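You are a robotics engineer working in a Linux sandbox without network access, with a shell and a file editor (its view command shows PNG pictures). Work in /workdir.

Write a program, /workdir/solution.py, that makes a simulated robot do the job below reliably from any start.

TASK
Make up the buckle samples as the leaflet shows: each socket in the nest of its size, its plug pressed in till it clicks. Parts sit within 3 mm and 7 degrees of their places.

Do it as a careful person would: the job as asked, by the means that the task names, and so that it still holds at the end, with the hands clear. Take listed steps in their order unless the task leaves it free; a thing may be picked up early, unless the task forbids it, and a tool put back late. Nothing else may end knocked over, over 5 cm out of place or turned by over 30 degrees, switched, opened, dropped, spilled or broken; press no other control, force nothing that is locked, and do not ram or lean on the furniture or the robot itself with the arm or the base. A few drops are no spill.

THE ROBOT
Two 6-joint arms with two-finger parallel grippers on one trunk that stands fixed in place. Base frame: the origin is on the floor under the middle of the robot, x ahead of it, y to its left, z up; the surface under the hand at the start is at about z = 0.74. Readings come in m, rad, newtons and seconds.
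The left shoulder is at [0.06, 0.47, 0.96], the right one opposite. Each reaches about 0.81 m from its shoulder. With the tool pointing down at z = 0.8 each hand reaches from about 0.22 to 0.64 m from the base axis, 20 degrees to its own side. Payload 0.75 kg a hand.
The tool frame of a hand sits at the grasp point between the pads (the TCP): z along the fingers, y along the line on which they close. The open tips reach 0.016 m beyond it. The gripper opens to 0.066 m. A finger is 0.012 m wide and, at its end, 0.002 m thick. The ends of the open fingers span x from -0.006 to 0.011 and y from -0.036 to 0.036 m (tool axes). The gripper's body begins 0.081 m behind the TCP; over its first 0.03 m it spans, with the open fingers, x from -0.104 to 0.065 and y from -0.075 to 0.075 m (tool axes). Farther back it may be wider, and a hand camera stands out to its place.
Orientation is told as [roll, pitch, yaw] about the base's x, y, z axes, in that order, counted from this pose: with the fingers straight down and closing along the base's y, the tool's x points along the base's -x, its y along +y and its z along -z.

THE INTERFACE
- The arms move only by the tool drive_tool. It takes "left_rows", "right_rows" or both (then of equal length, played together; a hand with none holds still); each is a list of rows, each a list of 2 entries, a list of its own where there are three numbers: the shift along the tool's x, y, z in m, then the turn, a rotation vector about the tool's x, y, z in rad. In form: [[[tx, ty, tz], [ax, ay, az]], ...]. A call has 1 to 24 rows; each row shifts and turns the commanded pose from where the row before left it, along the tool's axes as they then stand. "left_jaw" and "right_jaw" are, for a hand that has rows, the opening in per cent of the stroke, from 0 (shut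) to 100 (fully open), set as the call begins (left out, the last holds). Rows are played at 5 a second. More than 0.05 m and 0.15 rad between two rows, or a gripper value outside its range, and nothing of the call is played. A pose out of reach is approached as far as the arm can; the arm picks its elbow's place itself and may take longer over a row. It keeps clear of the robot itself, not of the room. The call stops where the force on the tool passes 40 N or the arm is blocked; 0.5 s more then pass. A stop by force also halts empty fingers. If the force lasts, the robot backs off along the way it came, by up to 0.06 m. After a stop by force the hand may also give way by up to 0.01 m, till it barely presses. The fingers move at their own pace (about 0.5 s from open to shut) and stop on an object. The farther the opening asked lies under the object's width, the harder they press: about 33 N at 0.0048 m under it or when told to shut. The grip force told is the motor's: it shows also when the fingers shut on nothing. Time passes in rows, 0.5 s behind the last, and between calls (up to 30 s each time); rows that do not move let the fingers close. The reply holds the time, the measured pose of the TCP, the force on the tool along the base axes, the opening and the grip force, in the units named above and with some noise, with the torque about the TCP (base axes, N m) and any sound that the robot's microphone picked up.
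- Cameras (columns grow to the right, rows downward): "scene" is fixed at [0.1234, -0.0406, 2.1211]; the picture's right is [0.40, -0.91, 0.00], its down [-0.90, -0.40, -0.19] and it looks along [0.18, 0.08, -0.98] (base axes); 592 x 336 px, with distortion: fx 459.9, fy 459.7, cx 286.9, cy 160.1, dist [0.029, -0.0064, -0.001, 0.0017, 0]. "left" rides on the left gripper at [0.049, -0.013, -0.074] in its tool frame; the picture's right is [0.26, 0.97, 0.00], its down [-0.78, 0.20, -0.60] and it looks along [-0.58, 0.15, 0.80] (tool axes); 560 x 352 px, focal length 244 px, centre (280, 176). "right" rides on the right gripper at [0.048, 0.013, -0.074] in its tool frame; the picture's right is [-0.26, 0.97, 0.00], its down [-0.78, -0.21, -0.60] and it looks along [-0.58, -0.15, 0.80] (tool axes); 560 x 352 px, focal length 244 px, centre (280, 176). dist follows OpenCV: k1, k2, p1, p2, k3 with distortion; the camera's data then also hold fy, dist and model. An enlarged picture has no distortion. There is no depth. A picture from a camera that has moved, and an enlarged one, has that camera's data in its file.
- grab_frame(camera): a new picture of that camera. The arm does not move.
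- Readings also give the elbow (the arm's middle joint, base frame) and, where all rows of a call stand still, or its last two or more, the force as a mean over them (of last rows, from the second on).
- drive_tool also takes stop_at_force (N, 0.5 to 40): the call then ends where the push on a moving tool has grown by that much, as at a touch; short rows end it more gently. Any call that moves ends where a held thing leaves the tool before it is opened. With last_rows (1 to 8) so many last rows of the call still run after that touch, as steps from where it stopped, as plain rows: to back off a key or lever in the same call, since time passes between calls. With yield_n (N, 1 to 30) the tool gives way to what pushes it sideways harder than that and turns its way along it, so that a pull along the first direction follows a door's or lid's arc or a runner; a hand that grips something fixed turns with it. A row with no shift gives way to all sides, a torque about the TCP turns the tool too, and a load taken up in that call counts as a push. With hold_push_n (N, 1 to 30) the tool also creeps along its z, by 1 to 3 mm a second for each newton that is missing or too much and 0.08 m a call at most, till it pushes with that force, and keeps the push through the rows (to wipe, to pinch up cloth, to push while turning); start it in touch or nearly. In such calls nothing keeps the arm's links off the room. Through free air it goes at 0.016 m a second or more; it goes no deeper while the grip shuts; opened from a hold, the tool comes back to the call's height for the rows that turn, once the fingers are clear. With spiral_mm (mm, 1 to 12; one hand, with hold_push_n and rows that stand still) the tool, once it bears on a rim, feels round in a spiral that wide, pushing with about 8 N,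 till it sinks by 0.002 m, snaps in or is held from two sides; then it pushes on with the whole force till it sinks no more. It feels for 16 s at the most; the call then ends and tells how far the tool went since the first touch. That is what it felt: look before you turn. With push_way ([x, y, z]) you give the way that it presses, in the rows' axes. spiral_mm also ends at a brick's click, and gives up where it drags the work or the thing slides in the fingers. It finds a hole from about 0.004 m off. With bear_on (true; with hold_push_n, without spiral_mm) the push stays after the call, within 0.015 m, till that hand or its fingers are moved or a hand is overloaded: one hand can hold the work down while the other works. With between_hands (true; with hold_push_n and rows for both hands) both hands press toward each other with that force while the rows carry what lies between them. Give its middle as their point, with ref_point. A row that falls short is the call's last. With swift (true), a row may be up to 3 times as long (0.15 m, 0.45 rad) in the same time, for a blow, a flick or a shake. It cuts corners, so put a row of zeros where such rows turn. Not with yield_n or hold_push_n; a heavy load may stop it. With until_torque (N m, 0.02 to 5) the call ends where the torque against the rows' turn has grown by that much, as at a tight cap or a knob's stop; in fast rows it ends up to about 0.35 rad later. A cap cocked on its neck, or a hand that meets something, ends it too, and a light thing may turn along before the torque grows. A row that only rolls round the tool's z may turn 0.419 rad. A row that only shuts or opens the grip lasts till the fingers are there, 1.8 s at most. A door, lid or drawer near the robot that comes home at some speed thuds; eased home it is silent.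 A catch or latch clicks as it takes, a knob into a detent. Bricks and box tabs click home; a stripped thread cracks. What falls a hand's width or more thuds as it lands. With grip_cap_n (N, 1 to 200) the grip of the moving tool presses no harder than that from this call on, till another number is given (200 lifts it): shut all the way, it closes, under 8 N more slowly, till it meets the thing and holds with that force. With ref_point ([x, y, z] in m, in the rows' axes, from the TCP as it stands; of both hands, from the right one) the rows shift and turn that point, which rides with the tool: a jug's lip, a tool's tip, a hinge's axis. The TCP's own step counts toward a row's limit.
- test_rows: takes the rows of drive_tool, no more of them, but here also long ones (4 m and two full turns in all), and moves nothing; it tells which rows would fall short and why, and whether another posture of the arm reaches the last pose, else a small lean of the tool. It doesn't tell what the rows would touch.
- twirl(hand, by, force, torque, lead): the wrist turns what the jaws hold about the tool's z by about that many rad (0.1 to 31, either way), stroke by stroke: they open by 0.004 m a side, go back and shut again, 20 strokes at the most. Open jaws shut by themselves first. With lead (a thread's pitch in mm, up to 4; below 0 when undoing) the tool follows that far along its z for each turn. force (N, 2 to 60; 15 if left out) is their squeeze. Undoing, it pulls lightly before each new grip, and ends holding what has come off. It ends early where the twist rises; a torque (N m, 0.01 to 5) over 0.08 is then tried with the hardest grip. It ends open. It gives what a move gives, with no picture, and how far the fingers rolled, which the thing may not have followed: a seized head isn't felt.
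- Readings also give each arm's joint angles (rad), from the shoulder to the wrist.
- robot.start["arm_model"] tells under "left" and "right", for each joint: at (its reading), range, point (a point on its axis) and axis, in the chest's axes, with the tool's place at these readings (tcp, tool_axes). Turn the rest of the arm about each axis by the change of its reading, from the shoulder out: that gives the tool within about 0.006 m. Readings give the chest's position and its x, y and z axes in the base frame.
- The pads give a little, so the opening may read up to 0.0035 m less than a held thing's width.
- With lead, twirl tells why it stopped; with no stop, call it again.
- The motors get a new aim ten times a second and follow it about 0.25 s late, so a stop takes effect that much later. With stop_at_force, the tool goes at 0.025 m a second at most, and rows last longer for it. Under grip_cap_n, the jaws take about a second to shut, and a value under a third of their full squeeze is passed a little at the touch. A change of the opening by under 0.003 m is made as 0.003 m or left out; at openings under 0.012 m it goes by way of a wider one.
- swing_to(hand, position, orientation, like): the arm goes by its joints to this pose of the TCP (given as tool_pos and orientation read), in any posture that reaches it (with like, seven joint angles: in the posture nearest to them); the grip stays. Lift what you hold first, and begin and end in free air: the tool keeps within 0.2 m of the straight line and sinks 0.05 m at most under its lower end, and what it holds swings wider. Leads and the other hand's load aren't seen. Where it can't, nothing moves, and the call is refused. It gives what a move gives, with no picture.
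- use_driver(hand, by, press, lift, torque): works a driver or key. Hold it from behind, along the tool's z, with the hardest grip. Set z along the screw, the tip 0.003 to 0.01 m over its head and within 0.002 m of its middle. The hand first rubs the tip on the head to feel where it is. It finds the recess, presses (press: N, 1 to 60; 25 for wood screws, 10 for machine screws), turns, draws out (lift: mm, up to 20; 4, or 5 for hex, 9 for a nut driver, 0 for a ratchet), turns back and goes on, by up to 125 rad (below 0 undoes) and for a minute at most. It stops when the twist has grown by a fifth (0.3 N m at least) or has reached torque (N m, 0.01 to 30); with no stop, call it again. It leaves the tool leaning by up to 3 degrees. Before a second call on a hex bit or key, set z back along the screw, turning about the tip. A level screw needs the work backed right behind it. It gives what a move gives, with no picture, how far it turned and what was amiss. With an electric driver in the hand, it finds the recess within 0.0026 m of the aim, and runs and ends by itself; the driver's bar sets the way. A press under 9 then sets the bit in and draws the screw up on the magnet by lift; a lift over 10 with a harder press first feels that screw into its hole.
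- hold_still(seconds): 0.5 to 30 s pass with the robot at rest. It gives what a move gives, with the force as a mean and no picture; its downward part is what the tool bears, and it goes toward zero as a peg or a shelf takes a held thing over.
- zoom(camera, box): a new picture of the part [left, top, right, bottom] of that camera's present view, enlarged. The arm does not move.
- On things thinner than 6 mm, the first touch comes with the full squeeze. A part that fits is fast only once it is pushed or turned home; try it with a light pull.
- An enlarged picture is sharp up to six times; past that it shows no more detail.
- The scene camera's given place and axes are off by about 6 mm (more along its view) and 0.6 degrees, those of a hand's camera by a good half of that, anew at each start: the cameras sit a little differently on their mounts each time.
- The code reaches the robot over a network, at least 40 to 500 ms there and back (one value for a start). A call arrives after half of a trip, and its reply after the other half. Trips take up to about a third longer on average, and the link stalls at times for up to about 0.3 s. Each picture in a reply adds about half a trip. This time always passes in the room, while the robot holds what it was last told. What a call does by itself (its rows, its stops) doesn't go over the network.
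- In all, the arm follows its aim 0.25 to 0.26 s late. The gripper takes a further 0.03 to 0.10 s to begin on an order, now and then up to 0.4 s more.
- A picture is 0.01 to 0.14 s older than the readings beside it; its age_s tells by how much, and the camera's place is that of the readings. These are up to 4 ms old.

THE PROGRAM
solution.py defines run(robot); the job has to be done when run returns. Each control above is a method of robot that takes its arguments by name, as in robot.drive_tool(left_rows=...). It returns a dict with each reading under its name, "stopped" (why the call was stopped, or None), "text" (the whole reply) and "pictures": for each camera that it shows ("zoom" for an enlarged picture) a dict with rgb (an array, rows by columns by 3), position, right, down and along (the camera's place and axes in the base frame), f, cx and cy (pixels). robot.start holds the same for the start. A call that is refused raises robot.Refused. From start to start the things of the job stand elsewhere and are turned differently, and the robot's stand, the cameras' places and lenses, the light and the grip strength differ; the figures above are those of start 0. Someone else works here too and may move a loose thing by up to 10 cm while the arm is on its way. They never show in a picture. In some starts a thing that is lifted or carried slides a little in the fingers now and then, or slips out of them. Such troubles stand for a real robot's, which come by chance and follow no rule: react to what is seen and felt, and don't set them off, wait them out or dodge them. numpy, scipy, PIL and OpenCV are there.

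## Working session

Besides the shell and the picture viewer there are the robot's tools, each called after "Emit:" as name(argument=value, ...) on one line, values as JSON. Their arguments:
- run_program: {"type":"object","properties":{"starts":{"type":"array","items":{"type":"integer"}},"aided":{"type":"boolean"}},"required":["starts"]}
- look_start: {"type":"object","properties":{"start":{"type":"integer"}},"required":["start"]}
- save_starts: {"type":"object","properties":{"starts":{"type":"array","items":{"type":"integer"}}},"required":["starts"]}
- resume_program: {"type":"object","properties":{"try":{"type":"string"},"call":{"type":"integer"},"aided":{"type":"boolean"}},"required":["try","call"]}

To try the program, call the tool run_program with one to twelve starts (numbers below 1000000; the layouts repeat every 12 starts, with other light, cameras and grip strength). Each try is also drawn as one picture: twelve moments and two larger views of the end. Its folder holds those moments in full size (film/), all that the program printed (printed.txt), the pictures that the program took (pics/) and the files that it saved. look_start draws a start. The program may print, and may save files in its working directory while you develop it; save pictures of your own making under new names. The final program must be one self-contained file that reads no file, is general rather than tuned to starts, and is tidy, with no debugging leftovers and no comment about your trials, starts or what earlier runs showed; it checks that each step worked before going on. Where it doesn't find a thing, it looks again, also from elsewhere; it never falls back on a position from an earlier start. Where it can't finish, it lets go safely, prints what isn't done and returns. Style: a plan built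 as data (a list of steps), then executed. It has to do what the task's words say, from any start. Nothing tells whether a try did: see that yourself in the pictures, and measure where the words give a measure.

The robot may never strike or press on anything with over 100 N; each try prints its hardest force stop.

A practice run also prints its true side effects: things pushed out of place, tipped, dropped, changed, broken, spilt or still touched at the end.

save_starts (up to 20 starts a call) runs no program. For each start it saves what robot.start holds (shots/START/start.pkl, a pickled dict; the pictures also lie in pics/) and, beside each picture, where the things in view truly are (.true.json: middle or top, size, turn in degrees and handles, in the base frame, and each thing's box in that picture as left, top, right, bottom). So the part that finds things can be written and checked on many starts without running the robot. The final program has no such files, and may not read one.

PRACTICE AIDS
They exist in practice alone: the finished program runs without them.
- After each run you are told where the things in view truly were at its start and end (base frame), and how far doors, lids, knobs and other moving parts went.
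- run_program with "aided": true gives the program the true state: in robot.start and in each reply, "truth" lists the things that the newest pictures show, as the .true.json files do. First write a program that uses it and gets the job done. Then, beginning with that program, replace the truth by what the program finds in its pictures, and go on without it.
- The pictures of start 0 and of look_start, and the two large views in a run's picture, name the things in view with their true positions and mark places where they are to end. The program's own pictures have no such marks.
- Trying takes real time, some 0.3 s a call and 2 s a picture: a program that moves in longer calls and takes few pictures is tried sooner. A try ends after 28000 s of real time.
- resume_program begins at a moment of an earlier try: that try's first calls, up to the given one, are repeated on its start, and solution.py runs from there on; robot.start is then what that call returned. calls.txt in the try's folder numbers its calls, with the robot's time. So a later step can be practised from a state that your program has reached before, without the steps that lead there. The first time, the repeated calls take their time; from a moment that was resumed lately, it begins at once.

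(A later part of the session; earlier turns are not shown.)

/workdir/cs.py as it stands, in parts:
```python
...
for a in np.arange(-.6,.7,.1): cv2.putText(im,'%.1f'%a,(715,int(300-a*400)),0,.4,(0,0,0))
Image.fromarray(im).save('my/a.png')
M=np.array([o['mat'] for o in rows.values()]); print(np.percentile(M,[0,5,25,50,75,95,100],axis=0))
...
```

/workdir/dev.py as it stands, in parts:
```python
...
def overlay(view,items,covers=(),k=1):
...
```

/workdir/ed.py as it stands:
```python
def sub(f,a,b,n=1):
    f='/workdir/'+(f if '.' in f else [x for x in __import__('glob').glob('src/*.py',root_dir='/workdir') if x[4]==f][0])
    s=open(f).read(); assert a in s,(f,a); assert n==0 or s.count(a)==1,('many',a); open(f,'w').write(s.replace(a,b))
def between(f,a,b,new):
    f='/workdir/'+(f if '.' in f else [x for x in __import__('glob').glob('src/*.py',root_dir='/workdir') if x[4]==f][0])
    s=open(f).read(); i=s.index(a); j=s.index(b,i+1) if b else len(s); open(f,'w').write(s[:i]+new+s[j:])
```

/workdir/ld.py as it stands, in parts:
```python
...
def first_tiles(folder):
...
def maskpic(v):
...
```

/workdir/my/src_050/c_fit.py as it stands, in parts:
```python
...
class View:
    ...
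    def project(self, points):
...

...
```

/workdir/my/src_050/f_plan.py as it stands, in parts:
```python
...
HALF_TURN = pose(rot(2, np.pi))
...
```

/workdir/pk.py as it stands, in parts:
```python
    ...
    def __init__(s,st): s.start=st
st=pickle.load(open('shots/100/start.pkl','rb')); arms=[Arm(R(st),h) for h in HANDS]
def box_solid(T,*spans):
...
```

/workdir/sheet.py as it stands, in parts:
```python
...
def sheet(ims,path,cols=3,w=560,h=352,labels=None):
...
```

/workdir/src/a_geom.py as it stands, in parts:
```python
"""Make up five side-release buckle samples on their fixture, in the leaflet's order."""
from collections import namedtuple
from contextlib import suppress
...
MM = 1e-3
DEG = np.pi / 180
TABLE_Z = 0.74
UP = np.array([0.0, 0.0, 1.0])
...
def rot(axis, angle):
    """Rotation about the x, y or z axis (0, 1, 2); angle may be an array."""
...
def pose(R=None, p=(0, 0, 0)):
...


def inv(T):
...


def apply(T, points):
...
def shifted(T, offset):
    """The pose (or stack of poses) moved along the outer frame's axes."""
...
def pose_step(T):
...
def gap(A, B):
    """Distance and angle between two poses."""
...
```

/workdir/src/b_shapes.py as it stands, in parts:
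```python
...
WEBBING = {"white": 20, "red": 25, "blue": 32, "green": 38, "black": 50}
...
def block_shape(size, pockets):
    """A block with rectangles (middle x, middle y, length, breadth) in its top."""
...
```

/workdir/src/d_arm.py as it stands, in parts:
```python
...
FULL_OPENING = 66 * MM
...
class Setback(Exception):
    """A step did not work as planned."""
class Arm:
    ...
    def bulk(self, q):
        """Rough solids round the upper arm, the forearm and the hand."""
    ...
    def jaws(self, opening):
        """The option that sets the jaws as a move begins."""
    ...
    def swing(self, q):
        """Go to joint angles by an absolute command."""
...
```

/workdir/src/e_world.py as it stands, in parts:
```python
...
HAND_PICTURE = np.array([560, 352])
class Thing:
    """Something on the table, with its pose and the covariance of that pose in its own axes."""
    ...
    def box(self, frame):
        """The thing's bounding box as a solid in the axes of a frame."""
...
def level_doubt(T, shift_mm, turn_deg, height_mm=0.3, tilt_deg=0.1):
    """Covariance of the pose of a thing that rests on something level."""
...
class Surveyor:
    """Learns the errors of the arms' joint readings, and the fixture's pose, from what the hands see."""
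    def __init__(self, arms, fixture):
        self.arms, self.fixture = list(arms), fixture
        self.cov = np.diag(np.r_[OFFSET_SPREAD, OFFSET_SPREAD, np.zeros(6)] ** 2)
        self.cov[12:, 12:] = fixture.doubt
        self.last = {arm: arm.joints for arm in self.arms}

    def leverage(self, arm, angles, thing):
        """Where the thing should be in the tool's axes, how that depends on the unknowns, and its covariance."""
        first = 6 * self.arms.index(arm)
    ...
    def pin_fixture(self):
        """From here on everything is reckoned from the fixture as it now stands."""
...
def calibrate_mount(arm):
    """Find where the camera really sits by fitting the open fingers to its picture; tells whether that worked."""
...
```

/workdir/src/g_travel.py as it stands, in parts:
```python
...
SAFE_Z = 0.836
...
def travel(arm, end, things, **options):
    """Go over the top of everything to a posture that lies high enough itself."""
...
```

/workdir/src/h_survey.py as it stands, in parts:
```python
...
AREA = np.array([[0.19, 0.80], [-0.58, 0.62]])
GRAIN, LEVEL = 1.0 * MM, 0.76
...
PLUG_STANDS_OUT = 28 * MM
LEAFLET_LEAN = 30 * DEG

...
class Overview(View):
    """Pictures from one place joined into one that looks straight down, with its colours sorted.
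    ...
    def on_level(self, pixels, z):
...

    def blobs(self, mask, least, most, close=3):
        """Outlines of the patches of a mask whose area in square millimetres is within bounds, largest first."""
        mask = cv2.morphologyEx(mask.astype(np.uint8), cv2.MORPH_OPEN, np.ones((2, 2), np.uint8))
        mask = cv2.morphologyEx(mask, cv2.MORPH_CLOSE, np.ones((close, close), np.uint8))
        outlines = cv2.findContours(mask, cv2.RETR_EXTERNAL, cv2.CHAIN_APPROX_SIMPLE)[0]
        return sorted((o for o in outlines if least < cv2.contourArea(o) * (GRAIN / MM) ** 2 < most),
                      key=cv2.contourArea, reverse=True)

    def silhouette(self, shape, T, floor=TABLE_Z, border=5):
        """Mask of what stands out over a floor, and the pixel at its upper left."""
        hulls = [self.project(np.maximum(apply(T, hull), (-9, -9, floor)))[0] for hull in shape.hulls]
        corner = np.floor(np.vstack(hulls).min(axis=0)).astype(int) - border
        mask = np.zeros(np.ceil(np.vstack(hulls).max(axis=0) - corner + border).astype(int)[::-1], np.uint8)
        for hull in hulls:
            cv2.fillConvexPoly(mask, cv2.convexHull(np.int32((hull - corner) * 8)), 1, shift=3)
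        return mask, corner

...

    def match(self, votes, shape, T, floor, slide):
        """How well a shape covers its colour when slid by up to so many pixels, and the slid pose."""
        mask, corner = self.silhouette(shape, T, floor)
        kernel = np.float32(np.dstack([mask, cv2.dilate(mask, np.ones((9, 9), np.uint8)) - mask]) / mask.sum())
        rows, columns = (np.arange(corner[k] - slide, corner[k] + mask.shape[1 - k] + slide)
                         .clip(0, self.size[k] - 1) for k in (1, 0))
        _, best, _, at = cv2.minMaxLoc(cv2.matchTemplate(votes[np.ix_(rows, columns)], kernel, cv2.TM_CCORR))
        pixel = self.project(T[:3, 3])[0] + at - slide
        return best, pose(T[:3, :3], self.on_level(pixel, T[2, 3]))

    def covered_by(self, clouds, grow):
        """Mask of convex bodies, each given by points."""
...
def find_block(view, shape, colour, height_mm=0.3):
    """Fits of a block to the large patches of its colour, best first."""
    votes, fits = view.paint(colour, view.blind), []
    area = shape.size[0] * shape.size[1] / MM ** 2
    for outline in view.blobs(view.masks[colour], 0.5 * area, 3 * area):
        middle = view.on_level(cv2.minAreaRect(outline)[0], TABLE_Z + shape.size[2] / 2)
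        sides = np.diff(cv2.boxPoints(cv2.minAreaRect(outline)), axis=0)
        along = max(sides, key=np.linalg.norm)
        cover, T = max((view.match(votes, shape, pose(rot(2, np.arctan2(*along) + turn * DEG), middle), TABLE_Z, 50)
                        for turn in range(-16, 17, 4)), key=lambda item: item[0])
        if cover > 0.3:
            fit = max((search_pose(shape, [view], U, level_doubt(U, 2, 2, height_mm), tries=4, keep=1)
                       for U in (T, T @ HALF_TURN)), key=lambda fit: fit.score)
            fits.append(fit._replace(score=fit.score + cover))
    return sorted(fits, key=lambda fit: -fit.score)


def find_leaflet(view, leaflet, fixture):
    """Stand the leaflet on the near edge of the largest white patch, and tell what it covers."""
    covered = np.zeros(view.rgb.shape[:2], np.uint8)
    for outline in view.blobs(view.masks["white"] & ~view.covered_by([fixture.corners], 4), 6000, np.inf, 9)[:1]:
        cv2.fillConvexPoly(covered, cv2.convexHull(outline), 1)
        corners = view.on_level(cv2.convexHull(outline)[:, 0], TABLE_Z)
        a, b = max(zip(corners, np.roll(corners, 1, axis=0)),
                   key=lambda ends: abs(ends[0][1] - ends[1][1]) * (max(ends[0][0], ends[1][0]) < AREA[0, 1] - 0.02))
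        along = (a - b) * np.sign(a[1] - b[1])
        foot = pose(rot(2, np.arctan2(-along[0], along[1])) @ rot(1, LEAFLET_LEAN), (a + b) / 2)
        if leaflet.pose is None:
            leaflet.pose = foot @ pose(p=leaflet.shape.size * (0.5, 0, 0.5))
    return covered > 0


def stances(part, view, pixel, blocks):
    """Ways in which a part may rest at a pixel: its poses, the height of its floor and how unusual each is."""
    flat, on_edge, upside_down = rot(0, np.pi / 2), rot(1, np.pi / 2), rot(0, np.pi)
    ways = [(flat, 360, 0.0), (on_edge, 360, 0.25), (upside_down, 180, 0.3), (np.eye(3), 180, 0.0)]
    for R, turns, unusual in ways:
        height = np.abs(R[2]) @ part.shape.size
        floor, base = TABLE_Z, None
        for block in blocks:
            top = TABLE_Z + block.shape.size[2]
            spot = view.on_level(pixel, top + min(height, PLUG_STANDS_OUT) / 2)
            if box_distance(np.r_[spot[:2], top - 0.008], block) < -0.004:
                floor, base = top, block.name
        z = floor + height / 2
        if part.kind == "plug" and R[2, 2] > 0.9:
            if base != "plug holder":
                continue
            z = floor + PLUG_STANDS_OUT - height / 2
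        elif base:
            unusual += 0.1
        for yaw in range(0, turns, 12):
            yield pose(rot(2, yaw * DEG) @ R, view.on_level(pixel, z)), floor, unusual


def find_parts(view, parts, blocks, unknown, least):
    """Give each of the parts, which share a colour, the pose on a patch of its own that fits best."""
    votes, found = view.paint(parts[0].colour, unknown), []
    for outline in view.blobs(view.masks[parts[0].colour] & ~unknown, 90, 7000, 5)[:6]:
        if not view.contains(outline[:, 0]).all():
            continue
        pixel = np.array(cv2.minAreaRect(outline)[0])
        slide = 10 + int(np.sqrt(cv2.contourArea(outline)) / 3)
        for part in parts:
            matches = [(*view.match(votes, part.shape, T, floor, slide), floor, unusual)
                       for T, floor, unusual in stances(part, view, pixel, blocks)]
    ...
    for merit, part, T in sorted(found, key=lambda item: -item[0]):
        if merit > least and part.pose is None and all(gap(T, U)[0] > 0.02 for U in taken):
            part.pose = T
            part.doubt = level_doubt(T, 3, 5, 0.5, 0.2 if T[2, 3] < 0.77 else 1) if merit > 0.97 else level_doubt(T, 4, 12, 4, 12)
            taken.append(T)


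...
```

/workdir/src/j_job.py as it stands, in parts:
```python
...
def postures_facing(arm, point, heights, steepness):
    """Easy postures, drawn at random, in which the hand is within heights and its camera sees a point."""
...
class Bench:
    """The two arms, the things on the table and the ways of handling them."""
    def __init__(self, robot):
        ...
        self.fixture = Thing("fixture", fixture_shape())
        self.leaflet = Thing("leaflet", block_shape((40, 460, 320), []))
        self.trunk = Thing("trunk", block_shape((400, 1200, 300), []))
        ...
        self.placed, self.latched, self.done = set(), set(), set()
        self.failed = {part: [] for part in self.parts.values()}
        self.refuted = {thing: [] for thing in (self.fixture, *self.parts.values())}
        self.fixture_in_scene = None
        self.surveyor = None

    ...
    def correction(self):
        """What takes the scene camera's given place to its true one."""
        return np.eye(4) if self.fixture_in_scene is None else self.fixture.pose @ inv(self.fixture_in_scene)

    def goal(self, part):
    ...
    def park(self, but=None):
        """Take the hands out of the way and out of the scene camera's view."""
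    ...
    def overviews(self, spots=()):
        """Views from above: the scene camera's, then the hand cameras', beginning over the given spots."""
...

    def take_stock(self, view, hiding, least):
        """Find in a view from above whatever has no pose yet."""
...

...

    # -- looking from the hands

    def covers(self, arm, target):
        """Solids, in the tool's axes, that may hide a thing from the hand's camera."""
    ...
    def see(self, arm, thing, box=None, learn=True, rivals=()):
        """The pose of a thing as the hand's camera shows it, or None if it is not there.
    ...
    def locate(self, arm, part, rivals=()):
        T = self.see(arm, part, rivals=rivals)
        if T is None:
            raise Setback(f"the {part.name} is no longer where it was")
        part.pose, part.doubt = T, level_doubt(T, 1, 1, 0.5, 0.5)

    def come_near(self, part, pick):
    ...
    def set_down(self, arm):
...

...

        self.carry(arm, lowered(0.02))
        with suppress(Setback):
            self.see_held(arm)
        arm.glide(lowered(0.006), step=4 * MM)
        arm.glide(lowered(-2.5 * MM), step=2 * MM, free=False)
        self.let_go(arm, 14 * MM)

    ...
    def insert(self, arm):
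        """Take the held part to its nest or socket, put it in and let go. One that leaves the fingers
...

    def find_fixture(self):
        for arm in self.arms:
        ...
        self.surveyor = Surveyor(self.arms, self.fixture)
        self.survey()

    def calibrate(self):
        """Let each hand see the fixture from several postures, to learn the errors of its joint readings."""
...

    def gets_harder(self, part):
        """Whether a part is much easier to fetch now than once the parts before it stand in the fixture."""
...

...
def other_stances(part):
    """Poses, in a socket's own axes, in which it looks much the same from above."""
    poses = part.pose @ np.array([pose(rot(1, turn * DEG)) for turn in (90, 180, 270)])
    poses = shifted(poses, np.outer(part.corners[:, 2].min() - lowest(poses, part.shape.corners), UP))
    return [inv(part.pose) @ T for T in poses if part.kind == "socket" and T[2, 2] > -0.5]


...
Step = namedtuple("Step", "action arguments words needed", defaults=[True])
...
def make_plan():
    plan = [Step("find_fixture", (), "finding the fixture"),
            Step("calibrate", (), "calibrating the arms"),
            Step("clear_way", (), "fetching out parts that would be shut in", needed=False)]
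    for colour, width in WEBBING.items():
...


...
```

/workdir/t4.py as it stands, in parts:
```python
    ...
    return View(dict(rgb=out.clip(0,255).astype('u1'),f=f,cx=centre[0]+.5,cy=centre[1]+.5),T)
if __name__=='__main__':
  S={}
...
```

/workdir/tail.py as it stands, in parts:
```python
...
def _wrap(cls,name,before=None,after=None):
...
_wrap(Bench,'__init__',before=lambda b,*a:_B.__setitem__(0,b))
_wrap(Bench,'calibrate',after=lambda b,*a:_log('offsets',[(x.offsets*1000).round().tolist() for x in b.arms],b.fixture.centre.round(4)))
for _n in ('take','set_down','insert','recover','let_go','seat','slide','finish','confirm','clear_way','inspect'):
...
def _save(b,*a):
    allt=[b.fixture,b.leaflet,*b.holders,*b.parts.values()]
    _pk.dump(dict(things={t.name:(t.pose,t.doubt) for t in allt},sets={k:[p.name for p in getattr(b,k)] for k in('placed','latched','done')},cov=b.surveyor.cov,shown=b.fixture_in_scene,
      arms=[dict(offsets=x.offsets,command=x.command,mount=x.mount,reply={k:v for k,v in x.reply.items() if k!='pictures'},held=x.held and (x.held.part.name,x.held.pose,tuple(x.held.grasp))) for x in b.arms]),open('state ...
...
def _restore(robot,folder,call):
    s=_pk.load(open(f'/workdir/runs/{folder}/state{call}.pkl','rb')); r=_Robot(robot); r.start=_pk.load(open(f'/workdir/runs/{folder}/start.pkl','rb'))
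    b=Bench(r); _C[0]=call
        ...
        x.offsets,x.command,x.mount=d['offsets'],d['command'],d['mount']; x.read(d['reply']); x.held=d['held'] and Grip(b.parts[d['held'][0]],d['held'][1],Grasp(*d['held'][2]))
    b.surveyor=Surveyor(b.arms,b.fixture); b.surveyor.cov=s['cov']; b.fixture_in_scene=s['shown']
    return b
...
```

```bash
cd /workdir; cat > /tmp/e.py <<'E'
import sys; sys.path.insert(0,'/workdir')
from ed import *
between('j','    def take_stock','    # -- looking from the hands','''    def take_stock(self, view, least):
        """Find in a view from above whatever has no pose yet."""
        fits = [(fit, holder) for holder in self.holders if holder.pose is None
                for fit in find_block(view, holder.shape, "wood") if fit.score > 1.1]
        for fit, holder in sorted(fits, key=lambda item: -item[0].score):
            if holder.pose is None and all(other.pose is None or gap(other.pose, fit.pose)[0] > 0.07 for other in self.holders):
                holder.pose = fit.pose
        blocks = [block for block in [self.fixture, *self.holders] if block.pose is not None]
        known = [part.corners for part in self.parts.values() if part.pose is not None]
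        unknown = view.blind | find_leaflet(view, self.leaflet, self.fixture) | view.covered_by(known, 2)
        for colour in WEBBING:
            sought = [part for part in self.parts.values() if part.colour == colour and part.pose is None]
            if sought:
                alike = (colour == "white") & view.covered_by([self.fixture.corners], 1)
                find_parts(view, sought, blocks, unknown | alike, least)

    def refute(self, thing):
        """Note that a closer look did not show a thing where it was thought to be."""
        self.refuted[thing].append(thing.centre)
        thing.pose = None

    def believable(self, thing, T, number):
        """A spot that has been refuted counts again only in so many views later."""
        near = [np.linalg.norm(spot - T[:3, 3]) < 0.3 * thing.shape.size.max() for spot in self.refuted[thing]]
        return sum(near) <= number

    def survey(self, *sought):
        """Look afresh where the loose things are; one that is out of sight keeps its last known pose.
        Go on looking, from other places, till those sought are found."""
        spots = [spot[:2] for part in sought for spot in self.refuted[part][-1:]]
        loose = {self.leaflet, *self.holders, *self.parts.values()} - self.placed
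        views = ((view, least) for least in (0.85, 0.55) for view in self.overviews(spots))
        for number, (view, least) in enumerate(views):
            known = {thing: thing.pose for thing in loose}
            for thing in loose if number == 0 else ():
                thing.pose = None
            self.take_stock(view, least)
            for thing in loose:
                if thing.pose is None or not self.believable(thing, thing.pose, number):
                    thing.pose = known[thing]
            if all(part.pose is not None for part in sought):
                return
        raise Setback("nowhere to be seen: " + ", ".join(part.name for part in sought if part.pose is None))

''')
sub('j','''        self.refuted = {thing: [] for thing in (self.fixture, *self.parts.values())}
        self.fixture_in_scene = None
''','''        self.refuted = defaultdict(list)
        self.fixture_in_scene = []
''')
sub('j','''        self.failed = {part: [] for part in self.parts.values()}
        self.refuted = defaultdict(list)
''','''        self.failed, self.refuted = defaultdict(list), defaultdict(list)
''')
sub('a','from collections import namedtuple','from collections import defaultdict, namedtuple')
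sub('j','''        return np.eye(4) if self.fixture_in_scene is None else self.fixture.pose @ inv(self.fixture_in_scene)
''','''        for shown in self.fixture_in_scene:
            if np.all(np.less(gap(shown, self.fixture.pose), (0.06, 3 * DEG))):
                return self.fixture.pose @ inv(shown)
        return np.eye(4)
''')
sub('j','''        if T is None:
            raise Setback(f"the {part.name} is no longer where it was")
''','''        if T is None:
            self.refute(part)
            raise Setback(f"the {part.name} is not where it seemed to be")
''')
between('j','    def find_fixture','    def gets_harder','''    def fold_arms(self):
        for arm in self.arms:
            with suppress(self.robot.Refused):
                arm.swing(self.homes[arm])
        self.park()

    def find_fixture(self):
        fixture, self.fixture_in_scene = self.fixture, []
        for number, view in enumerate(self.overviews()):
            shown = [fit.pose for fit in find_block(view, fixture.shape, "white", 10) if fit.score > 0.9]
            if number == 0:
                self.fixture_in_scene = shown
            for T in shown:
                if self.believable(fixture, T, number):
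                    fixture.pose = shifted(T, UP * (TABLE_Z + fixture.shape.size[2] / 2 - T[2, 3]))
                    fixture.doubt = level_doubt(T, 20, 4) if number else level_doubt(T, 11, 0.7)
                    return
        raise Setback("the fixture is nowhere to be seen")

    def calibrate(self, arm):
        """Let a hand see the fixture from several postures, to learn the errors of its joint readings."""
        ends = apply(self.fixture.pose, [(-0.08, 0, 0), (0, 0, 0), (0.08, 0, 0)])
        point = min(ends, key=lambda end: np.linalg.norm(end - arm.shoulder))
        postures = list(postures_facing(arm, point, (SAFE_Z + 0.005, SAFE_Z + 0.05), 0.6))
        mounted, seen = False, 0
        for _ in range(min(10, len(postures))):
            gains = [np.linalg.slogdet(self.surveyor.leverage(arm, q, self.fixture)[2])[1] for q in postures]
            travel(arm, postures.pop(int(np.argmax(gains))), self.things, **arm.jaws(FULL_OPENING))
            mounted = mounted or calibrate_mount(arm)
            seen += mounted and self.see(arm, self.fixture, [0, 0, *HAND_PICTURE]) is not None
            if seen == 3:
                return self.park()
        self.refute(self.fixture)
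        raise Setback(f"the {arm.hand} hand cannot find the fixture")

    def get_bearings(self):
        """Find the fixture and reckon both arms from it."""
        self.find_fixture()
        self.surveyor = Surveyor(self.arms, self.fixture)
        self.survey()
        for arm in self.arms:
            self.calibrate(arm)
        self.surveyor.pin_fixture()

''')
sub('e','''        self.last = {arm: arm.joints for arm in self.arms}
''','''        self.last = {arm: arm.joints for arm in self.arms}
        for arm in self.arms:
            arm.offsets = np.zeros(6)
''')
sub('j','''        self.survey()
        for part in self.parts.values():
            for _ in range(3):''','''        with suppress(Setback):
            self.survey(*self.parts.values())
        for part in self.parts.values():
            for _ in range(3):''')
sub('j','''    plan = [Step("find_fixture", (), "finding the fixture"),
            Step("calibrate", (), "calibrating the arms"),
''','''    plan = [Step("fold_arms", (), "folding the arms"),
            Step("get_bearings", (), "finding the fixture and calibrating the arms"),
''')
between('h','def find_leaflet','def stances','''def find_leaflet(view, leaflet, fixture):
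    """Stand the leaflet on the near edge of the largest white patch, and tell what it covers.
    Where less than its whole width shows, it is taken to be so much wider."""
    covered = np.zeros(view.rgb.shape[:2], np.uint8)
    patches = view.blobs(view.masks["white"] & ~view.covered_by([fixture.corners], 4), 6000, np.inf, 9)[:1]
    cv2.drawContours(covered, patches, -1, 1, cv2.FILLED)
    covered = cv2.morphologyEx(covered, cv2.MORPH_OPEN, np.ones((15, 61), np.uint8))
    if covered.any():
        hull = cv2.convexHull(cv2.findNonZero(covered))
        cv2.fillConvexPoly(covered, hull, 1)
        corners = view.on_level(cv2.approxPolyDP(hull, 2, True)[:, 0], TABLE_Z)
        a, b = max(zip(corners, np.roll(corners, 1, axis=0)),
                   key=lambda ends: abs(ends[0][1] - ends[1][1]) * (max(ends[0][0], ends[1][0]) < AREA[0, 1] - 0.02))
        along = (a - b) * np.sign(a[1] - b[1])
        foot = pose(rot(2, np.arctan2(-along[0], along[1])) @ rot(1, LEAFLET_LEAN), (a + b) / 2)
        if leaflet.pose is None:
            leaflet.shape = block_shape((40, 40 + LEAFLET_WIDTH + max(0, LEAFLET_WIDTH - along[1] / MM), 320), [])
            leaflet.pose = foot @ pose(p=leaflet.shape.size * (0.5, 0, 0.5))
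    return cv2.dilate(covered, np.ones((5, 5), np.uint8)) > 0


''')
sub('h','LEAFLET_LEAN = 30 * DEG','LEAFLET_WIDTH, LEAFLET_LEAN = 420, 30 * DEG')
sub('j','Thing("leaflet", block_shape((40, 460, 320), []))','Thing("leaflet", None)')
sub('tail.py',"_wrap(Bench,'calibrate',after","_wrap(Bench,'get_bearings',after")
sub('tail.py',"things={t.name:(t.pose,t.doubt) for t in allt},","things={t.name:(t.pose,t.doubt) for t in allt},leaf=b.leaflet.shape and b.leaflet.shape.size/MM,")
sub('tail.py',"b.fixture_in_scene=s['shown']","b.fixture_in_scene=s['shown'] if isinstance(s['shown'],list) else [s['shown']]; b.leaflet.shape=block_shape(s.get('leaf',(40,460,320)),[])")
E
python3 /tmp/e.py
cat > t14.py <<'E'
from ld import *
import sys,time
from multiprocessing import Pool
Y0={1:-.05,9:-.05,10:-.05,5:.05,7:.05,11:.05,8:.20}
def layout(k):
    out={}
    for f in glob.glob('shots/*/pics/000_*.true.json'):
        if int(f.split('/')[1])%12==k:
            d=json.load(open(f))
            for t in (d['things'] if isinstance(d,dict) else d): out[t['name'].replace(' buckle','')]=t
    return out
def true_pose(t):
    return pose(rot(2,t['yaw']*DEG)@rot(0,t['tilt']*DEG),t['centre'])
class Fake:
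    class Refused(Exception): pass
    def __init__(s,st): s.start=st
def load(r):
    n=int(r.split('start')[1])
    if os.path.exists(f'runs/{r}/data.pkl'):
        d=pickle.load(open(f'runs/{r}/data.pkl','rb')); views=[([dict(p,rgb=cv2.imdecode(p['rgb'],1)) for p in P],C,S) for P,C,S in d['views']]
    else: views=None
    b=Bench(Fake(pickle.load(open('shots/100/start.pkl','rb'))))
    if views is None: views=[(first_tiles('runs/'+r),np.eye(4),[b.trunk.box(np.eye(4))]+[s for a in b.arms for s in a.bulk(np.array([a.side*1.57,-.5,2,0,1.64,0]))])]
    return n,b,views
def report(b,L):
    out=''
    for p in [*b.holders,*b.parts.values()]:
        if p.pose is None: out+=' |%s MISSING'%p.name; continue
        T=true_pose(L[p.name])@(pose(rot(2,np.pi/2)) if p.kind=='holder' else np.eye(4))
        g=min((gap(p.pose,T@U) for U in (np.eye(4),HALF_TURN)),key=lambda g:g[1]); out+=' |%.0f,%.0f%s'%(g[0]*1e3,g[1]/DEG,' BAD '+p.name if g[0]>.009 or g[1]>.2 else '')
    return out
def one(r):
    n,b,views=load(r); P,_,S=views[0]; L=layout(n%12); t0=time.time()
    v=Overview(P,np.eye(4),S); fits=find_block(v,b.fixture.shape,'white',10)
    b.fixture.pose=pose(rot(2,-90*DEG),(0.5333,Y0.get(n%12,0),.751))
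    s='%3d fix %s '%(n,['%.2f'%f.score for f in fits])
    if fits: s+=str((pose_step(inv(b.fixture.pose)@fits[0].pose)/[MM,MM,MM,DEG,DEG,DEG])[[0,1,2,5]].round(0))
    b.fixture_in_scene=[f.pose for f in fits]
    v=Overview(P,b.correction,S); b.take_stock(v,.85)
    s+=report(b,L)+' leaf %s w%.0f t%.0f'%(apply(b.leaflet.pose,b.leaflet.shape.size*(-.5,0,-.5))[:2].round(3),b.leaflet.shape.size[1]/MM,time.time()-t0)
    im=overlay(v,[(t.shape,t.pose) for t in b.things if t is not b.trunk]); im[v.blind]//=2
    return s,im,maskpic(v)
if __name__=='__main__':
    R=[os.path.basename(f) for a in sys.argv[1:] for f in sorted(glob.glob('runs/'+a))]
    with Pool(4) as p: res=p.map(one,R)
    for s,*_ in res: print(s)
    sheet([x[1] for x in res],'my/a.png',cols=3,w=620,h=315); pickle.dump(res,open('my/res.pkl','wb'))
E
nproc; python3 t14.py '050_start2[4579]' '050_start3[0-4]'; python3 t14.py '055_*'
```

```text
2
 24 fix ['1.45', '1.22'] [-3.  5. 12.  0.] |1,0 |1,0 |1,1 |1,0 |0,1 |1,1 |1,0 |3,6 |1,1 |1,1 |1,1 |3,5 leaf [ 0.723 -0.073] w539 t14
 25 fix ['1.43', '1.36'] [10.  2. -1.  1.] |1,0 |1,1 |3,0 |1,0 |0,1 |1,0 |1,1 |2,0 |1,1 |1,0 |3,1 |2,0 leaf [ 0.732 -0.075] w462 t12
 27 fix ['1.44', '1.30'] [-4.  3.  2.  0.] |1,0 |1,0 |0,1 |0,0 |1,1 |1,0 |2,1 |2,1 |2,1 |1,0 |1,0 |3,1 leaf [ 0.722 -0.109] w536 t13
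 29 fix ['1.54', '1.26'] [ 3.  8. -3.  1.] |1,0 |1,0 |1,0 |1,0 |1,0 |1,0 |1,0 |1,0 |0,1 |1,0 |2,0 |1,0 leaf [0.726 0.062] w523 t13
 30 fix ['1.41', '1.39'] [ 5. -5. 14.  0.] |1,0 |1,0 |1,1 |1,0 |1,0 |1,0 |1,1 |1,1 |1,1 |1,1 |4,8 |2,1 leaf [0.737 0.006] w468 t14
 31 fix ['1.45', '1.17'] [-8.  1.  7.  0.] |1,0 |0,0 |2,3 |1,0 |1,2 |1,0 |1,1 |2,0 |1,1 |1,0 |1,0 |2,0 leaf [0.713 0.052] w526 t16
 32 fix ['1.55', '1.23', '1.06'] [-2. -9.  6.  0.] |1,0 |0,0 |1,0 |1,0 |1,0 |1,0 |1,1 |1,1 |1,0 |1,1 |1,1 |1,1 leaf [0.725 0.25 ] w550 t13
 33 fix ['1.53', '1.27'] [ 14. -14.   8.  -0.] |1,0 |1,0 |2,1 |1,0 |2,1 |1,0 |1,1 |2,0 |1,1 |1,0 |1,0 |2,0 leaf [ 0.723 -0.009] w530 t13
 34 fix ['1.43', '1.22'] [-9. -9.  7.  1.] |1,0 |1,0 |2,1 |1,1 |2,2 |1,1 |1,1 |3,1 |1,0 |1,1 |1,3 |2,1 leaf [ 0.72  -0.087] w530 t7
100 fix ['1.63', '1.19'] [ 5. 12.  5. -0.] |1,0 |1,0 |2,8 |1,0 |2,0 |0,180 BAD red plug |3,1 |2,5 |1,0 |2,0 |1,1 |1,0 leaf [ 0.677 -0.038] w533 t15
102 fix ['1.27', '1.26'] [-1. -2.  5. -1.] |1,0 |1,0 |1,2 |2,1 |1,0 |1,0 |0,1 |1,1 |1,0 |2,1 |6,90 BAD black socket |2,1 leaf [0.738 0.003] w463 t13
104 fix ['1.53', '1.15', '1.11'] [-10.  -9.   9.   0.] |2,0 |0,0 |1,8 |1,0 |0,0 |1,0 |1,1 |1,1 |2,1 |0,1 |1,2 |2,1 leaf [0.725 0.24 ] w532 t17
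125 fix ['1.41', '1.28'] [ 6.  5. 11.  0.] |1,0 |1,0 |0,5 |2,0 |1,1 |1,0 |1,2 |1,1 |1,0 |1,1 |2,0 |2,1 leaf [0.725 0.064] w530 t13
133 fix ['1.59', '1.19'] [-7.  4.  4. -0.] |1,0 |1,0 |1,1 |1,1 |1,0 |1,1 |1,1 |2,2 |1,2 |1,1 |1,0 |2,1 leaf [ 0.732 -0.071] w460 t14
148 fix ['1.51', '1.18'] [ 7.  1. -2. -0.] |2,0 |1,0 |1,1 |2,7 |1,1 |red plug MISSING |3,1 |1,0 |1,1 |2,0 |1,1 |1,0 leaf [ 0.675 -0.045] w545 t17
153 fix ['1.43', '1.16'] [ -3.   1. -11.   0.] |2,0 |1,0 |1,1 |1,0 |2,3 |1,0 |1,2 |2,0 |1,1 |1,0 |black socket MISSING |1,0 leaf [ 0.727 -0.009] w529 t15
164 fix ['1.40', '1.24'] [-1.  5. 26. -0.] |1,0 |0,0 |1,0 |1,0 |1,0 |1,0 |0,0 |1,1 |1,1 |0,1 |2,0 |1,1 leaf [0.726 0.245] w535 t15
171 fix ['1.27', '1.17'] [-61.  11.  -8.  -0.] |57,0 BAD socket holder |31,1 BAD plug holder |44,0 BAD white socket |45,0 BAD white plug |52,1 BAD red socket |32,0 BAD red plug |66,2 BAD blue socket |35,0 BAD blue plug |48,2 BAD green socket |34,0 BAD green plug |53,3 BAD black socket |31,2 BAD black plug leaf [ 0.737 -0.025] w460 t16
 26 fix ['1.42', '1.24'] [ 1. -7.  7. -0.] |1,0 |1,0 |300,69 BAD white socket |2,0 |1,0 |1,1 |1,1 |2,0 |1,1 |1,0 |0,0 |2,0 leaf [0.734 0.038] w461 t10
 28 fix ['1.39'] [ -3. -16.   4.  -0.] |1,1 |1,1 |0,1 |2,0 |2,1 |red plug MISSING |1,0 |4,0 |1,1 |2,1 |1,0 |11,1 BAD black plug leaf [ 0.674 -0.051] w537 t13
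 35 fix ['1.39', '1.29'] [-7.  0.  6.  1.] |1,0 |1,0 |1,0 |1,0 |1,0 |1,1 |1,1 |1,1 |1,1 |1,0 |0,1 |black plug MISSING leaf [0.741 0.046] w559 t14
```

View /workdir/my/a.png

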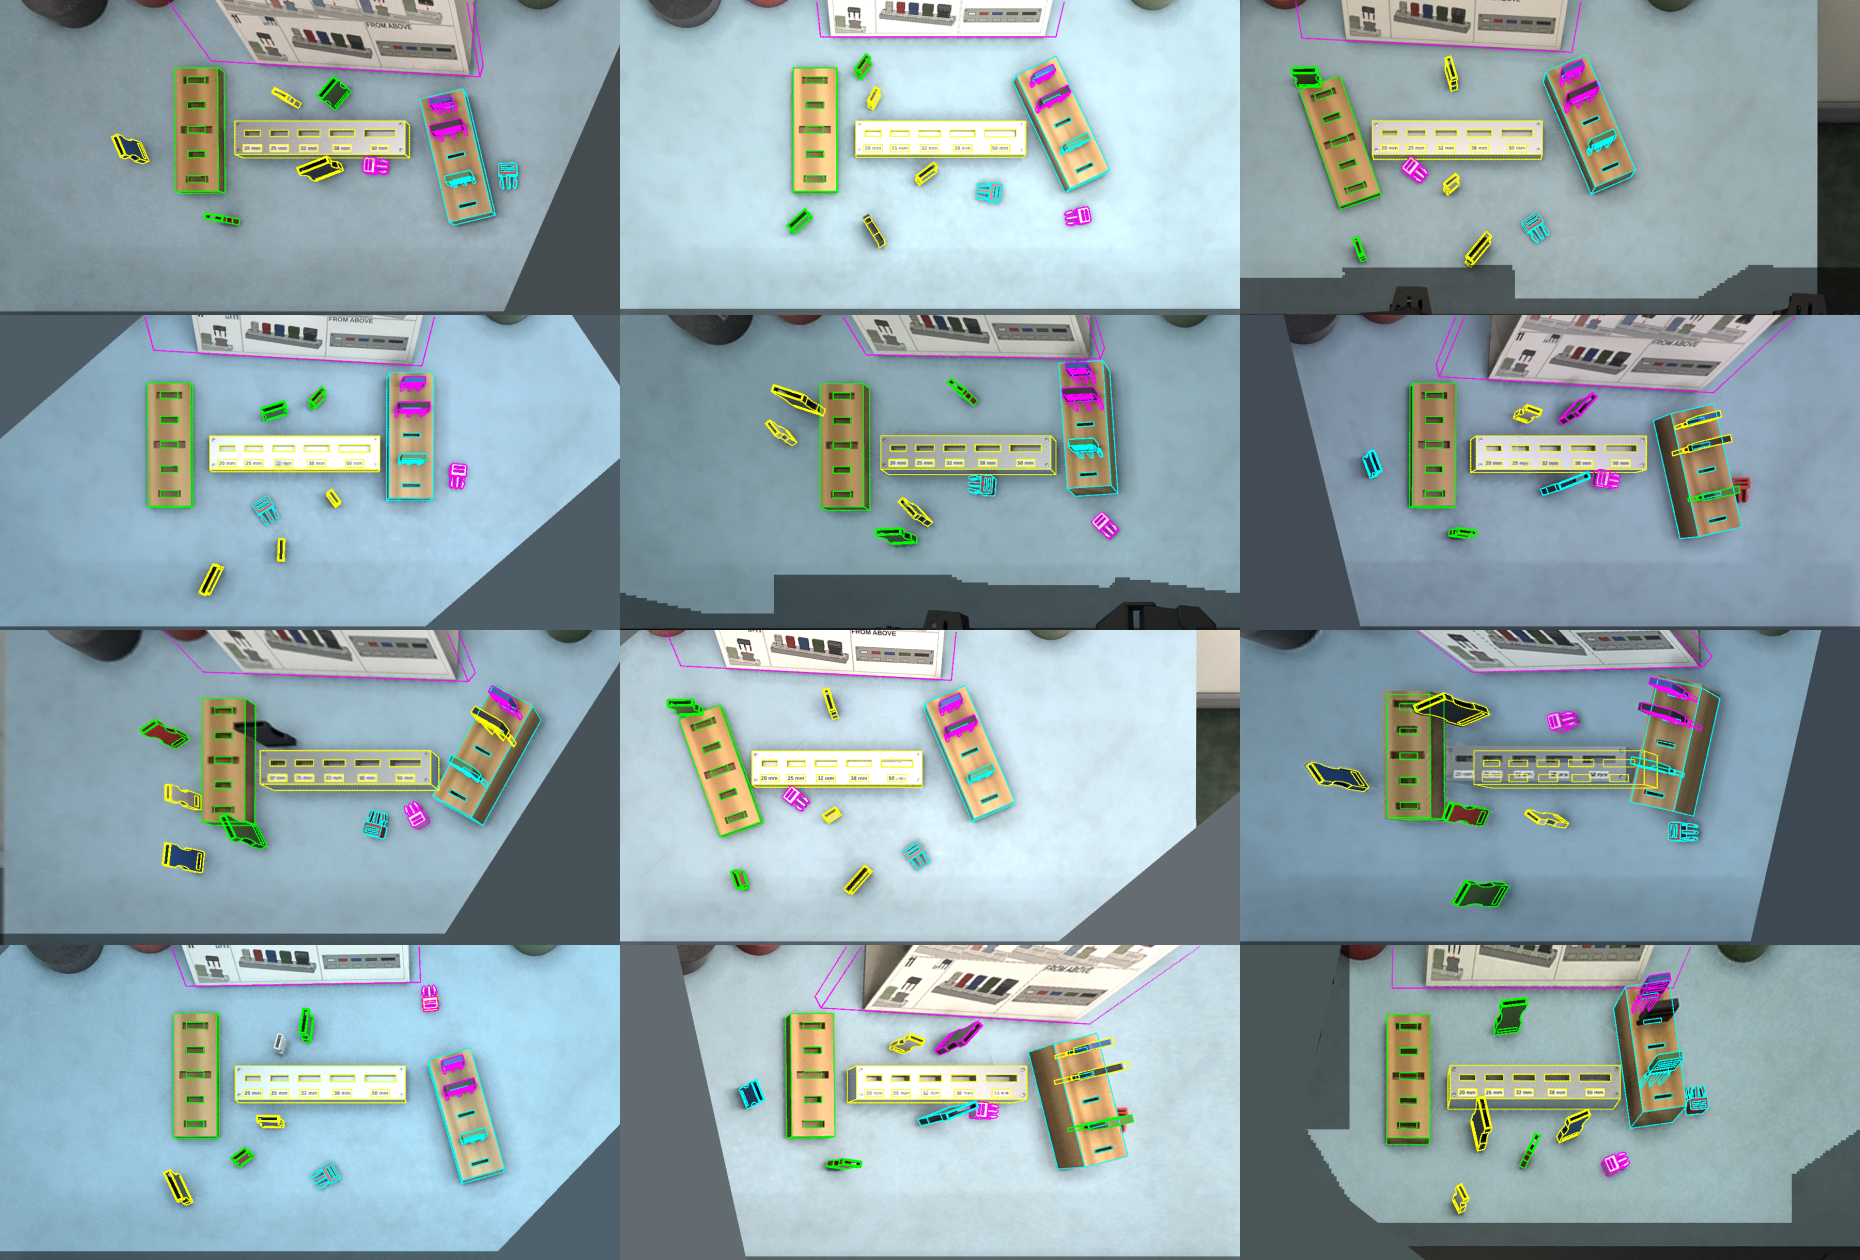

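```bash
cd /workdir; python3 - <<'E'
from ld import *
res=pickle.load(open('my/res.pkl','rb')); ims=[]
for s,im,m in res:
    if s.startswith(('171',' 26')): ims+=[im[:400,250:950],m[:400,250:950]]
sheet(ims,'my/a.png',cols=2,w=700,h=400)
E
```

```text
(no output)
```

View /workdir/my/a.png

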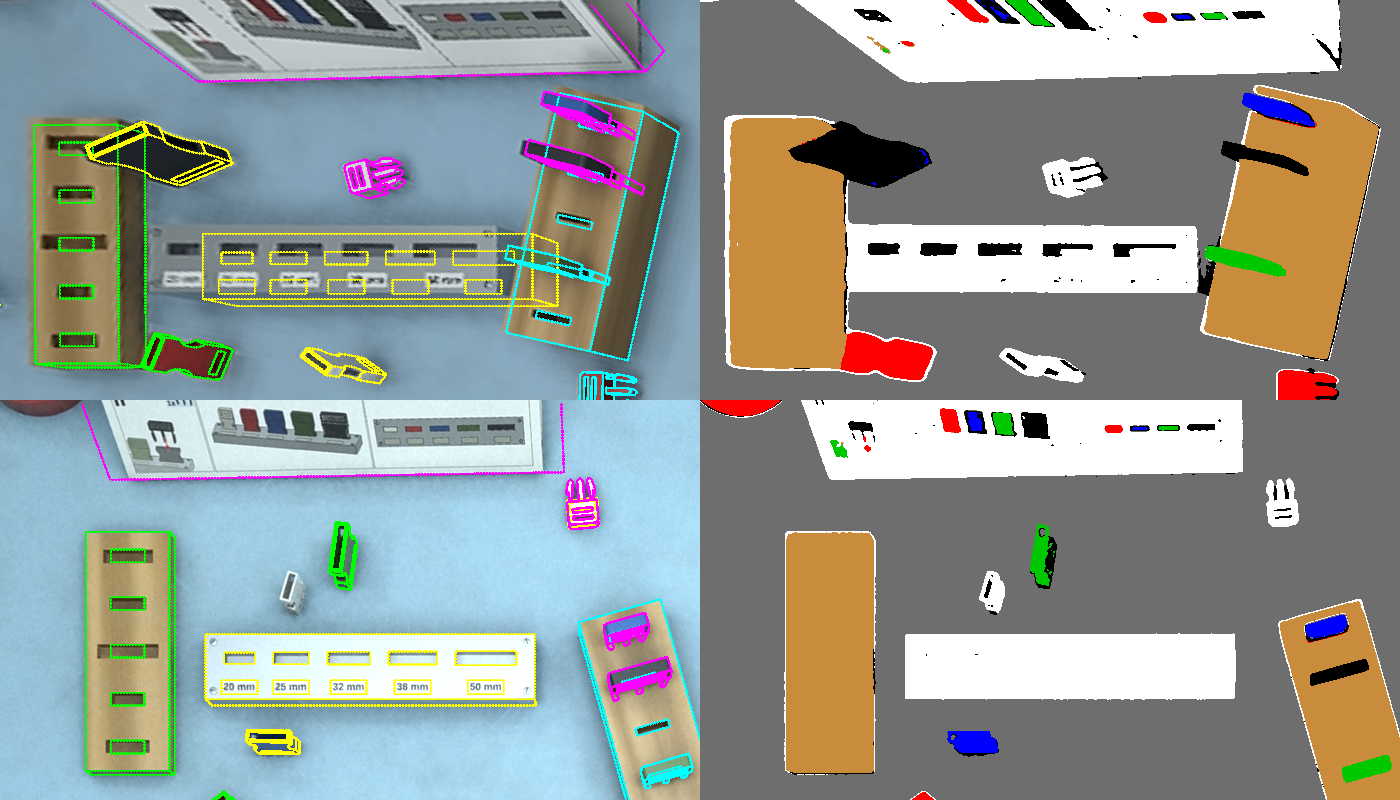

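```bash
cd /workdir; cat > /tmp/e.py <<'E'
import sys; sys.path.insert(0,'/workdir')
from ed import *
sub('h','''    def blobs(self, mask, least, most, close=3):
        """Outlines of the patches of a mask whose area in square millimetres is within bounds, largest first."""
        mask = cv2.morphologyEx(mask.astype(np.uint8), cv2.MORPH_OPEN, np.ones((2, 2), np.uint8))
        mask = cv2.morphologyEx(mask, cv2.MORPH_CLOSE, np.ones((close, close), np.uint8))
''','''    def blobs(self, mask, least, most, thread=2):
        """Outlines of the patches of a mask whose area in square millimetres is within bounds, largest first."""
        mask = cv2.morphologyEx(mask.astype(np.uint8), cv2.MORPH_OPEN, np.ones((thread, thread), np.uint8))
        mask = cv2.morphologyEx(mask, cv2.MORPH_CLOSE, np.ones((5, 5), np.uint8))
''')
sub('h','''    def match(self, votes, shape, T, floor, slide):
        """How well a shape covers its colour when slid by up to so many pixels, and the slid pose."""
        mask, corner = self.silhouette(shape, T, floor)
        kernel = np.float32(np.dstack([mask, cv2.dilate(mask, np.ones((9, 9), np.uint8)) - mask]) / mask.sum())
''','''    def match(self, votes, shape, T, floor, slide, rim=4):
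        """How well a shape covers its colour, and a rim round it does not, when it is slid by up to
        so many pixels; and the slid pose."""
        mask, corner = self.silhouette(shape, T, floor, rim + 1)
        around = cv2.dilate(mask, np.ones((2 * rim + 1,) * 2, np.uint8)) - mask
        kernel = np.float32(np.dstack([mask, around]) / mask.sum())
''')
sub('h','def silhouette(self, shape, T, floor=TABLE_Z, border=5):','def silhouette(self, shape, T, floor, border):')
sub('h','view.blobs(view.masks[colour], 0.5 * area, 3 * area):','view.blobs(view.masks[colour], 0.5 * area, 3 * area, 7):')
sub('h','''        cover, T = max((view.match(votes, shape, pose(rot(2, np.arctan2(*along) + turn * DEG), middle), TABLE_Z, 50)
                        for turn in range(-16, 17, 4)), key=lambda item: item[0])
        if cover > 0.3:''','''        guesses = [pose(rot(2, np.arctan2(*along) + turn * DEG), middle) for turn in range(-16, 17, 4)]
        cover, T = max((view.match(votes, shape, U, TABLE_Z, 60, 20) for U in guesses), key=lambda item: item[0])
        if cover > 0.3:''')
sub('h','6000, np.inf, 9)[:1]','6000, np.inf, 5)[:1]')
sub('h','& ~unknown, 90, 7000, 5)[:6]','& ~unknown, 90, 7000)[:6]')
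sub('h','''        if merit > least and part.pose is None and all(gap(T, U)[0] > 0.02 for U in taken):
''','''        pixel = view.project(T[:3, 3])[0]
        if merit > least and part.pose is None and all(np.linalg.norm(pixel - other) * GRAIN > 0.02 for other in taken):
''')
sub('h','            taken.append(T)\n','            taken.append(pixel)\n')
between('h','def find_leaflet','def stances','''def find_leaflet(view, leaflet, fixture):
    """Stand the leaflet on the near edge of the largest white patch, and tell what it covers.
    Where less than its whole width shows, it is taken to be so much wider."""
    patch = np.zeros(view.rgb.shape[:2], np.uint8)
    cv2.drawContours(patch, view.blobs(view.masks["white"] & ~view.covered_by([fixture.corners], 4), 6000, np.inf, 5)[:1],
                     -1, 1, cv2.FILLED)
    core = cv2.findNonZero(cv2.morphologyEx(patch, cv2.MORPH_OPEN, np.ones((15, 61), np.uint8)))
    if core is None:
        return patch > 0
    corners = view.on_level(cv2.approxPolyDP(cv2.convexHull(core), 2, True)[:, 0], TABLE_Z)
    a, b = max(zip(corners, np.roll(corners, 1, axis=0)),
               key=lambda ends: abs(ends[0][1] - ends[1][1]) * (max(ends[0][0], ends[1][0]) < AREA[0, 1] - 0.02))
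    edge = pose(rot(2, np.arctan((b[0] - a[0]) / (a[1] - b[1]))), a)
    points = view.on_level(cv2.findNonZero(patch)[:, 0], TABLE_Z)
    behind, across, _ = apply(inv(edge), points).T
    if leaflet.pose is None:
        ends = np.percentile(across[np.abs(behind) < 0.015], (0, 100))
        leaflet.shape = block_shape((40, 40 + LEAFLET_WIDTH + max(0, LEAFLET_WIDTH - np.ptp(ends) / MM), 320), [])
        foot = edge @ pose(rot(1, LEAFLET_LEAN), (0, ends.mean(), 0))
        leaflet.pose = foot @ pose(p=leaflet.shape.size * (0.5, 0, 0.5))
    return view.covered_by([points[behind > -0.003]], 2)


''')
sub('j','''    """Poses, in a socket's own axes, in which it looks much the same from above."""
    poses = part.pose @ np.array([pose(rot(1, turn * DEG)) for turn in (90, 180, 270)])
''','''    """Poses, in a part's own axes, in which it looks much the same from above."""
    turns = (90, 180, 270) if part.kind == "socket" else (180,)
    poses = part.pose @ np.array([pose(rot(1, turn * DEG)) for turn in turns])
''')
sub('j','for T in poses if part.kind == "socket" and T[2, 2] > -0.5]','for T in poses if T[2, 2] > -0.5]')
E
python3 /tmp/e.py; python3 t14.py '055_*' '050_start2[4579]' '050_start3[0-4]'
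```

```text
100 fix ['1.61', '1.06'] [ 5. 12.  6. -0.] |1,0 |1,0 |2,8 |1,0 |2,0 |0,180 BAD red plug |3,1 |2,5 |1,0 |2,0 |1,1 |1,0 leaf [ 0.676 -0.067] w460 t15
102 fix ['1.27', '1.16'] [-1. -2.  5. -1.] |1,0 |1,0 |1,2 |2,1 |1,0 |1,0 |0,1 |1,1 |1,0 |2,1 |6,90 BAD black socket |2,1 leaf [0.739 0.003] w460 t10
104 fix ['1.51', '1.03', '0.95'] [-10.  -9.   9.   0.] |2,0 |0,0 |2,8 |1,0 |0,0 |1,0 |1,1 |1,1 |2,1 |0,1 |1,2 |2,1 leaf [0.725 0.209] w460 t14
125 fix ['1.41', '1.05'] [ 6.  5. 11.  0.] |1,0 |1,0 |0,5 |2,0 |1,1 |1,0 |1,2 |1,1 |1,0 |1,1 |2,0 |2,1 leaf [0.724 0.031] w460 t12
133 fix ['1.58', '1.13'] [-7.  4.  4. -0.] |1,0 |1,0 |1,1 |1,1 |1,0 |1,1 |1,1 |2,2 |1,2 |1,1 |1,0 |2,1 leaf [ 0.734 -0.064] w460 t15
148 fix ['1.50', '0.99'] [ 7.  1. -2. -0.] |2,0 |1,0 |1,1 |2,7 |1,1 |red plug MISSING |3,1 |1,0 |1,1 |2,0 |1,1 |1,0 leaf [ 0.673 -0.088] w460 t15
153 fix ['1.43', '0.98'] [ -3.   1. -10.   0.] |1,0 |1,0 |1,1 |1,0 |2,3 |1,0 |1,2 |2,0 |1,1 |1,0 |black socket MISSING |1,0 leaf [ 0.727 -0.032] w460 t17
164 fix ['1.36', '1.15'] [-1.  5. 26. -0.] |1,0 |0,0 |1,0 |1,0 |1,0 |1,0 |0,0 |1,0 |1,1 |0,0 |2,0 |2,0 leaf [0.725 0.212] w460 t11
171 fix ['1.26', '1.05'] [-61.  11.  -7.  -0.] |57,0 BAD socket holder |31,1 BAD plug holder |44,0 BAD white socket |45,0 BAD white plug |52,1 BAD red socket |32,0 BAD red plug |66,2 BAD blue socket |35,0 BAD blue plug |48,2 BAD green socket |34,0 BAD green plug |53,3 BAD black socket |31,2 BAD black plug leaf [ 0.736 -0.017] w460 t13
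 26 fix ['1.42', '1.14'] [ 1. -7.  7. -0.] |1,0 |1,0 |1,1 |2,0 |1,0 |1,1 |1,1 |2,0 |1,1 |1,0 |0,0 |2,0 leaf [0.735 0.041] w460 t12
 28 fix ['1.37'] [ -3. -16.   4.  -0.] |1,1 |1,1 |0,1 |2,0 |2,1 |red plug MISSING |1,0 |4,0 |1,1 |2,1 |1,0 |11,1 BAD black plug leaf [ 0.673 -0.088] w460 t14
 35 fix ['1.39', '1.13'] [-7.  0.  6.  1.] |1,0 |1,0 |1,0 |1,0 |1,0 |1,0 |1,1 |1,1 |1,1 |1,0 |0,1 |black plug MISSING leaf [0.744 0.045] w460 t18
 24 fix ['1.43', '1.11'] [-3.  5. 12.  0.] |1,0 |1,0 |1,1 |1,0 |0,1 |1,1 |1,0 |2,5 |1,1 |1,0 |1,1 |3,6 leaf [ 0.722 -0.036] w460 t12
 25 fix ['1.43', '1.06'] [10.  2. -1.  1.] |2,0 |1,1 |3,0 |1,0 |0,1 |1,0 |1,1 |2,0 |1,1 |1,0 |3,1 |2,0 leaf [ 0.733 -0.074] w460 t15
 27 fix ['1.45', '1.04'] [-4.  4.  2.  0.] |1,0 |1,0 |0,1 |0,0 |1,1 |1,0 |2,1 |2,1 |1,1 |1,0 |1,0 |2,1 leaf [ 0.722 -0.077] w460 t13
 29 fix ['1.54', '1.08'] [ 3.  8. -3.  1.] |1,0 |1,0 |1,0 |1,0 |1,0 |1,0 |1,0 |1,0 |0,1 |1,0 |2,0 |1,0 leaf [0.725 0.035] w460 t17
 30 fix ['1.41', '1.18'] [ 5. -5. 14.  0.] |1,0 |1,0 |1,1 |1,0 |2,0 |1,0 |1,1 |1,1 |1,1 |1,1 |4,8 |2,1 leaf [0.739 0.005] w460 t14
 31 fix ['1.45', '0.99'] [-8.  2.  6.  0.] |1,0 |0,0 |2,3 |1,0 |0,1 |1,0 |1,1 |1,0 |1,1 |1,0 |1,0 |1,0 leaf [0.71  0.086] w460 t8
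 32 fix ['1.51', '1.05', '0.97'] [-2. -9.  6.  0.] |1,0 |0,0 |1,0 |1,0 |1,0 |1,0 |1,1 |1,1 |1,0 |1,1 |1,1 |1,1 leaf [0.724 0.209] w460 t13
 33 fix ['1.53', '1.03'] [ 14. -14.   8.  -0.] |1,0 |1,0 |2,1 |1,0 |2,1 |1,0 |1,1 |2,0 |1,1 |1,0 |1,0 |2,0 leaf [ 0.723 -0.04 ] w460 t6
 34 fix ['1.42', '1.02'] [-9. -9.  7.  1.] |1,0 |1,0 |2,1 |1,1 |2,2 |1,1 |1,1 |3,1 |1,0 |1,1 |1,3 |2,1 leaf [ 0.718 -0.118] w460 t9
```

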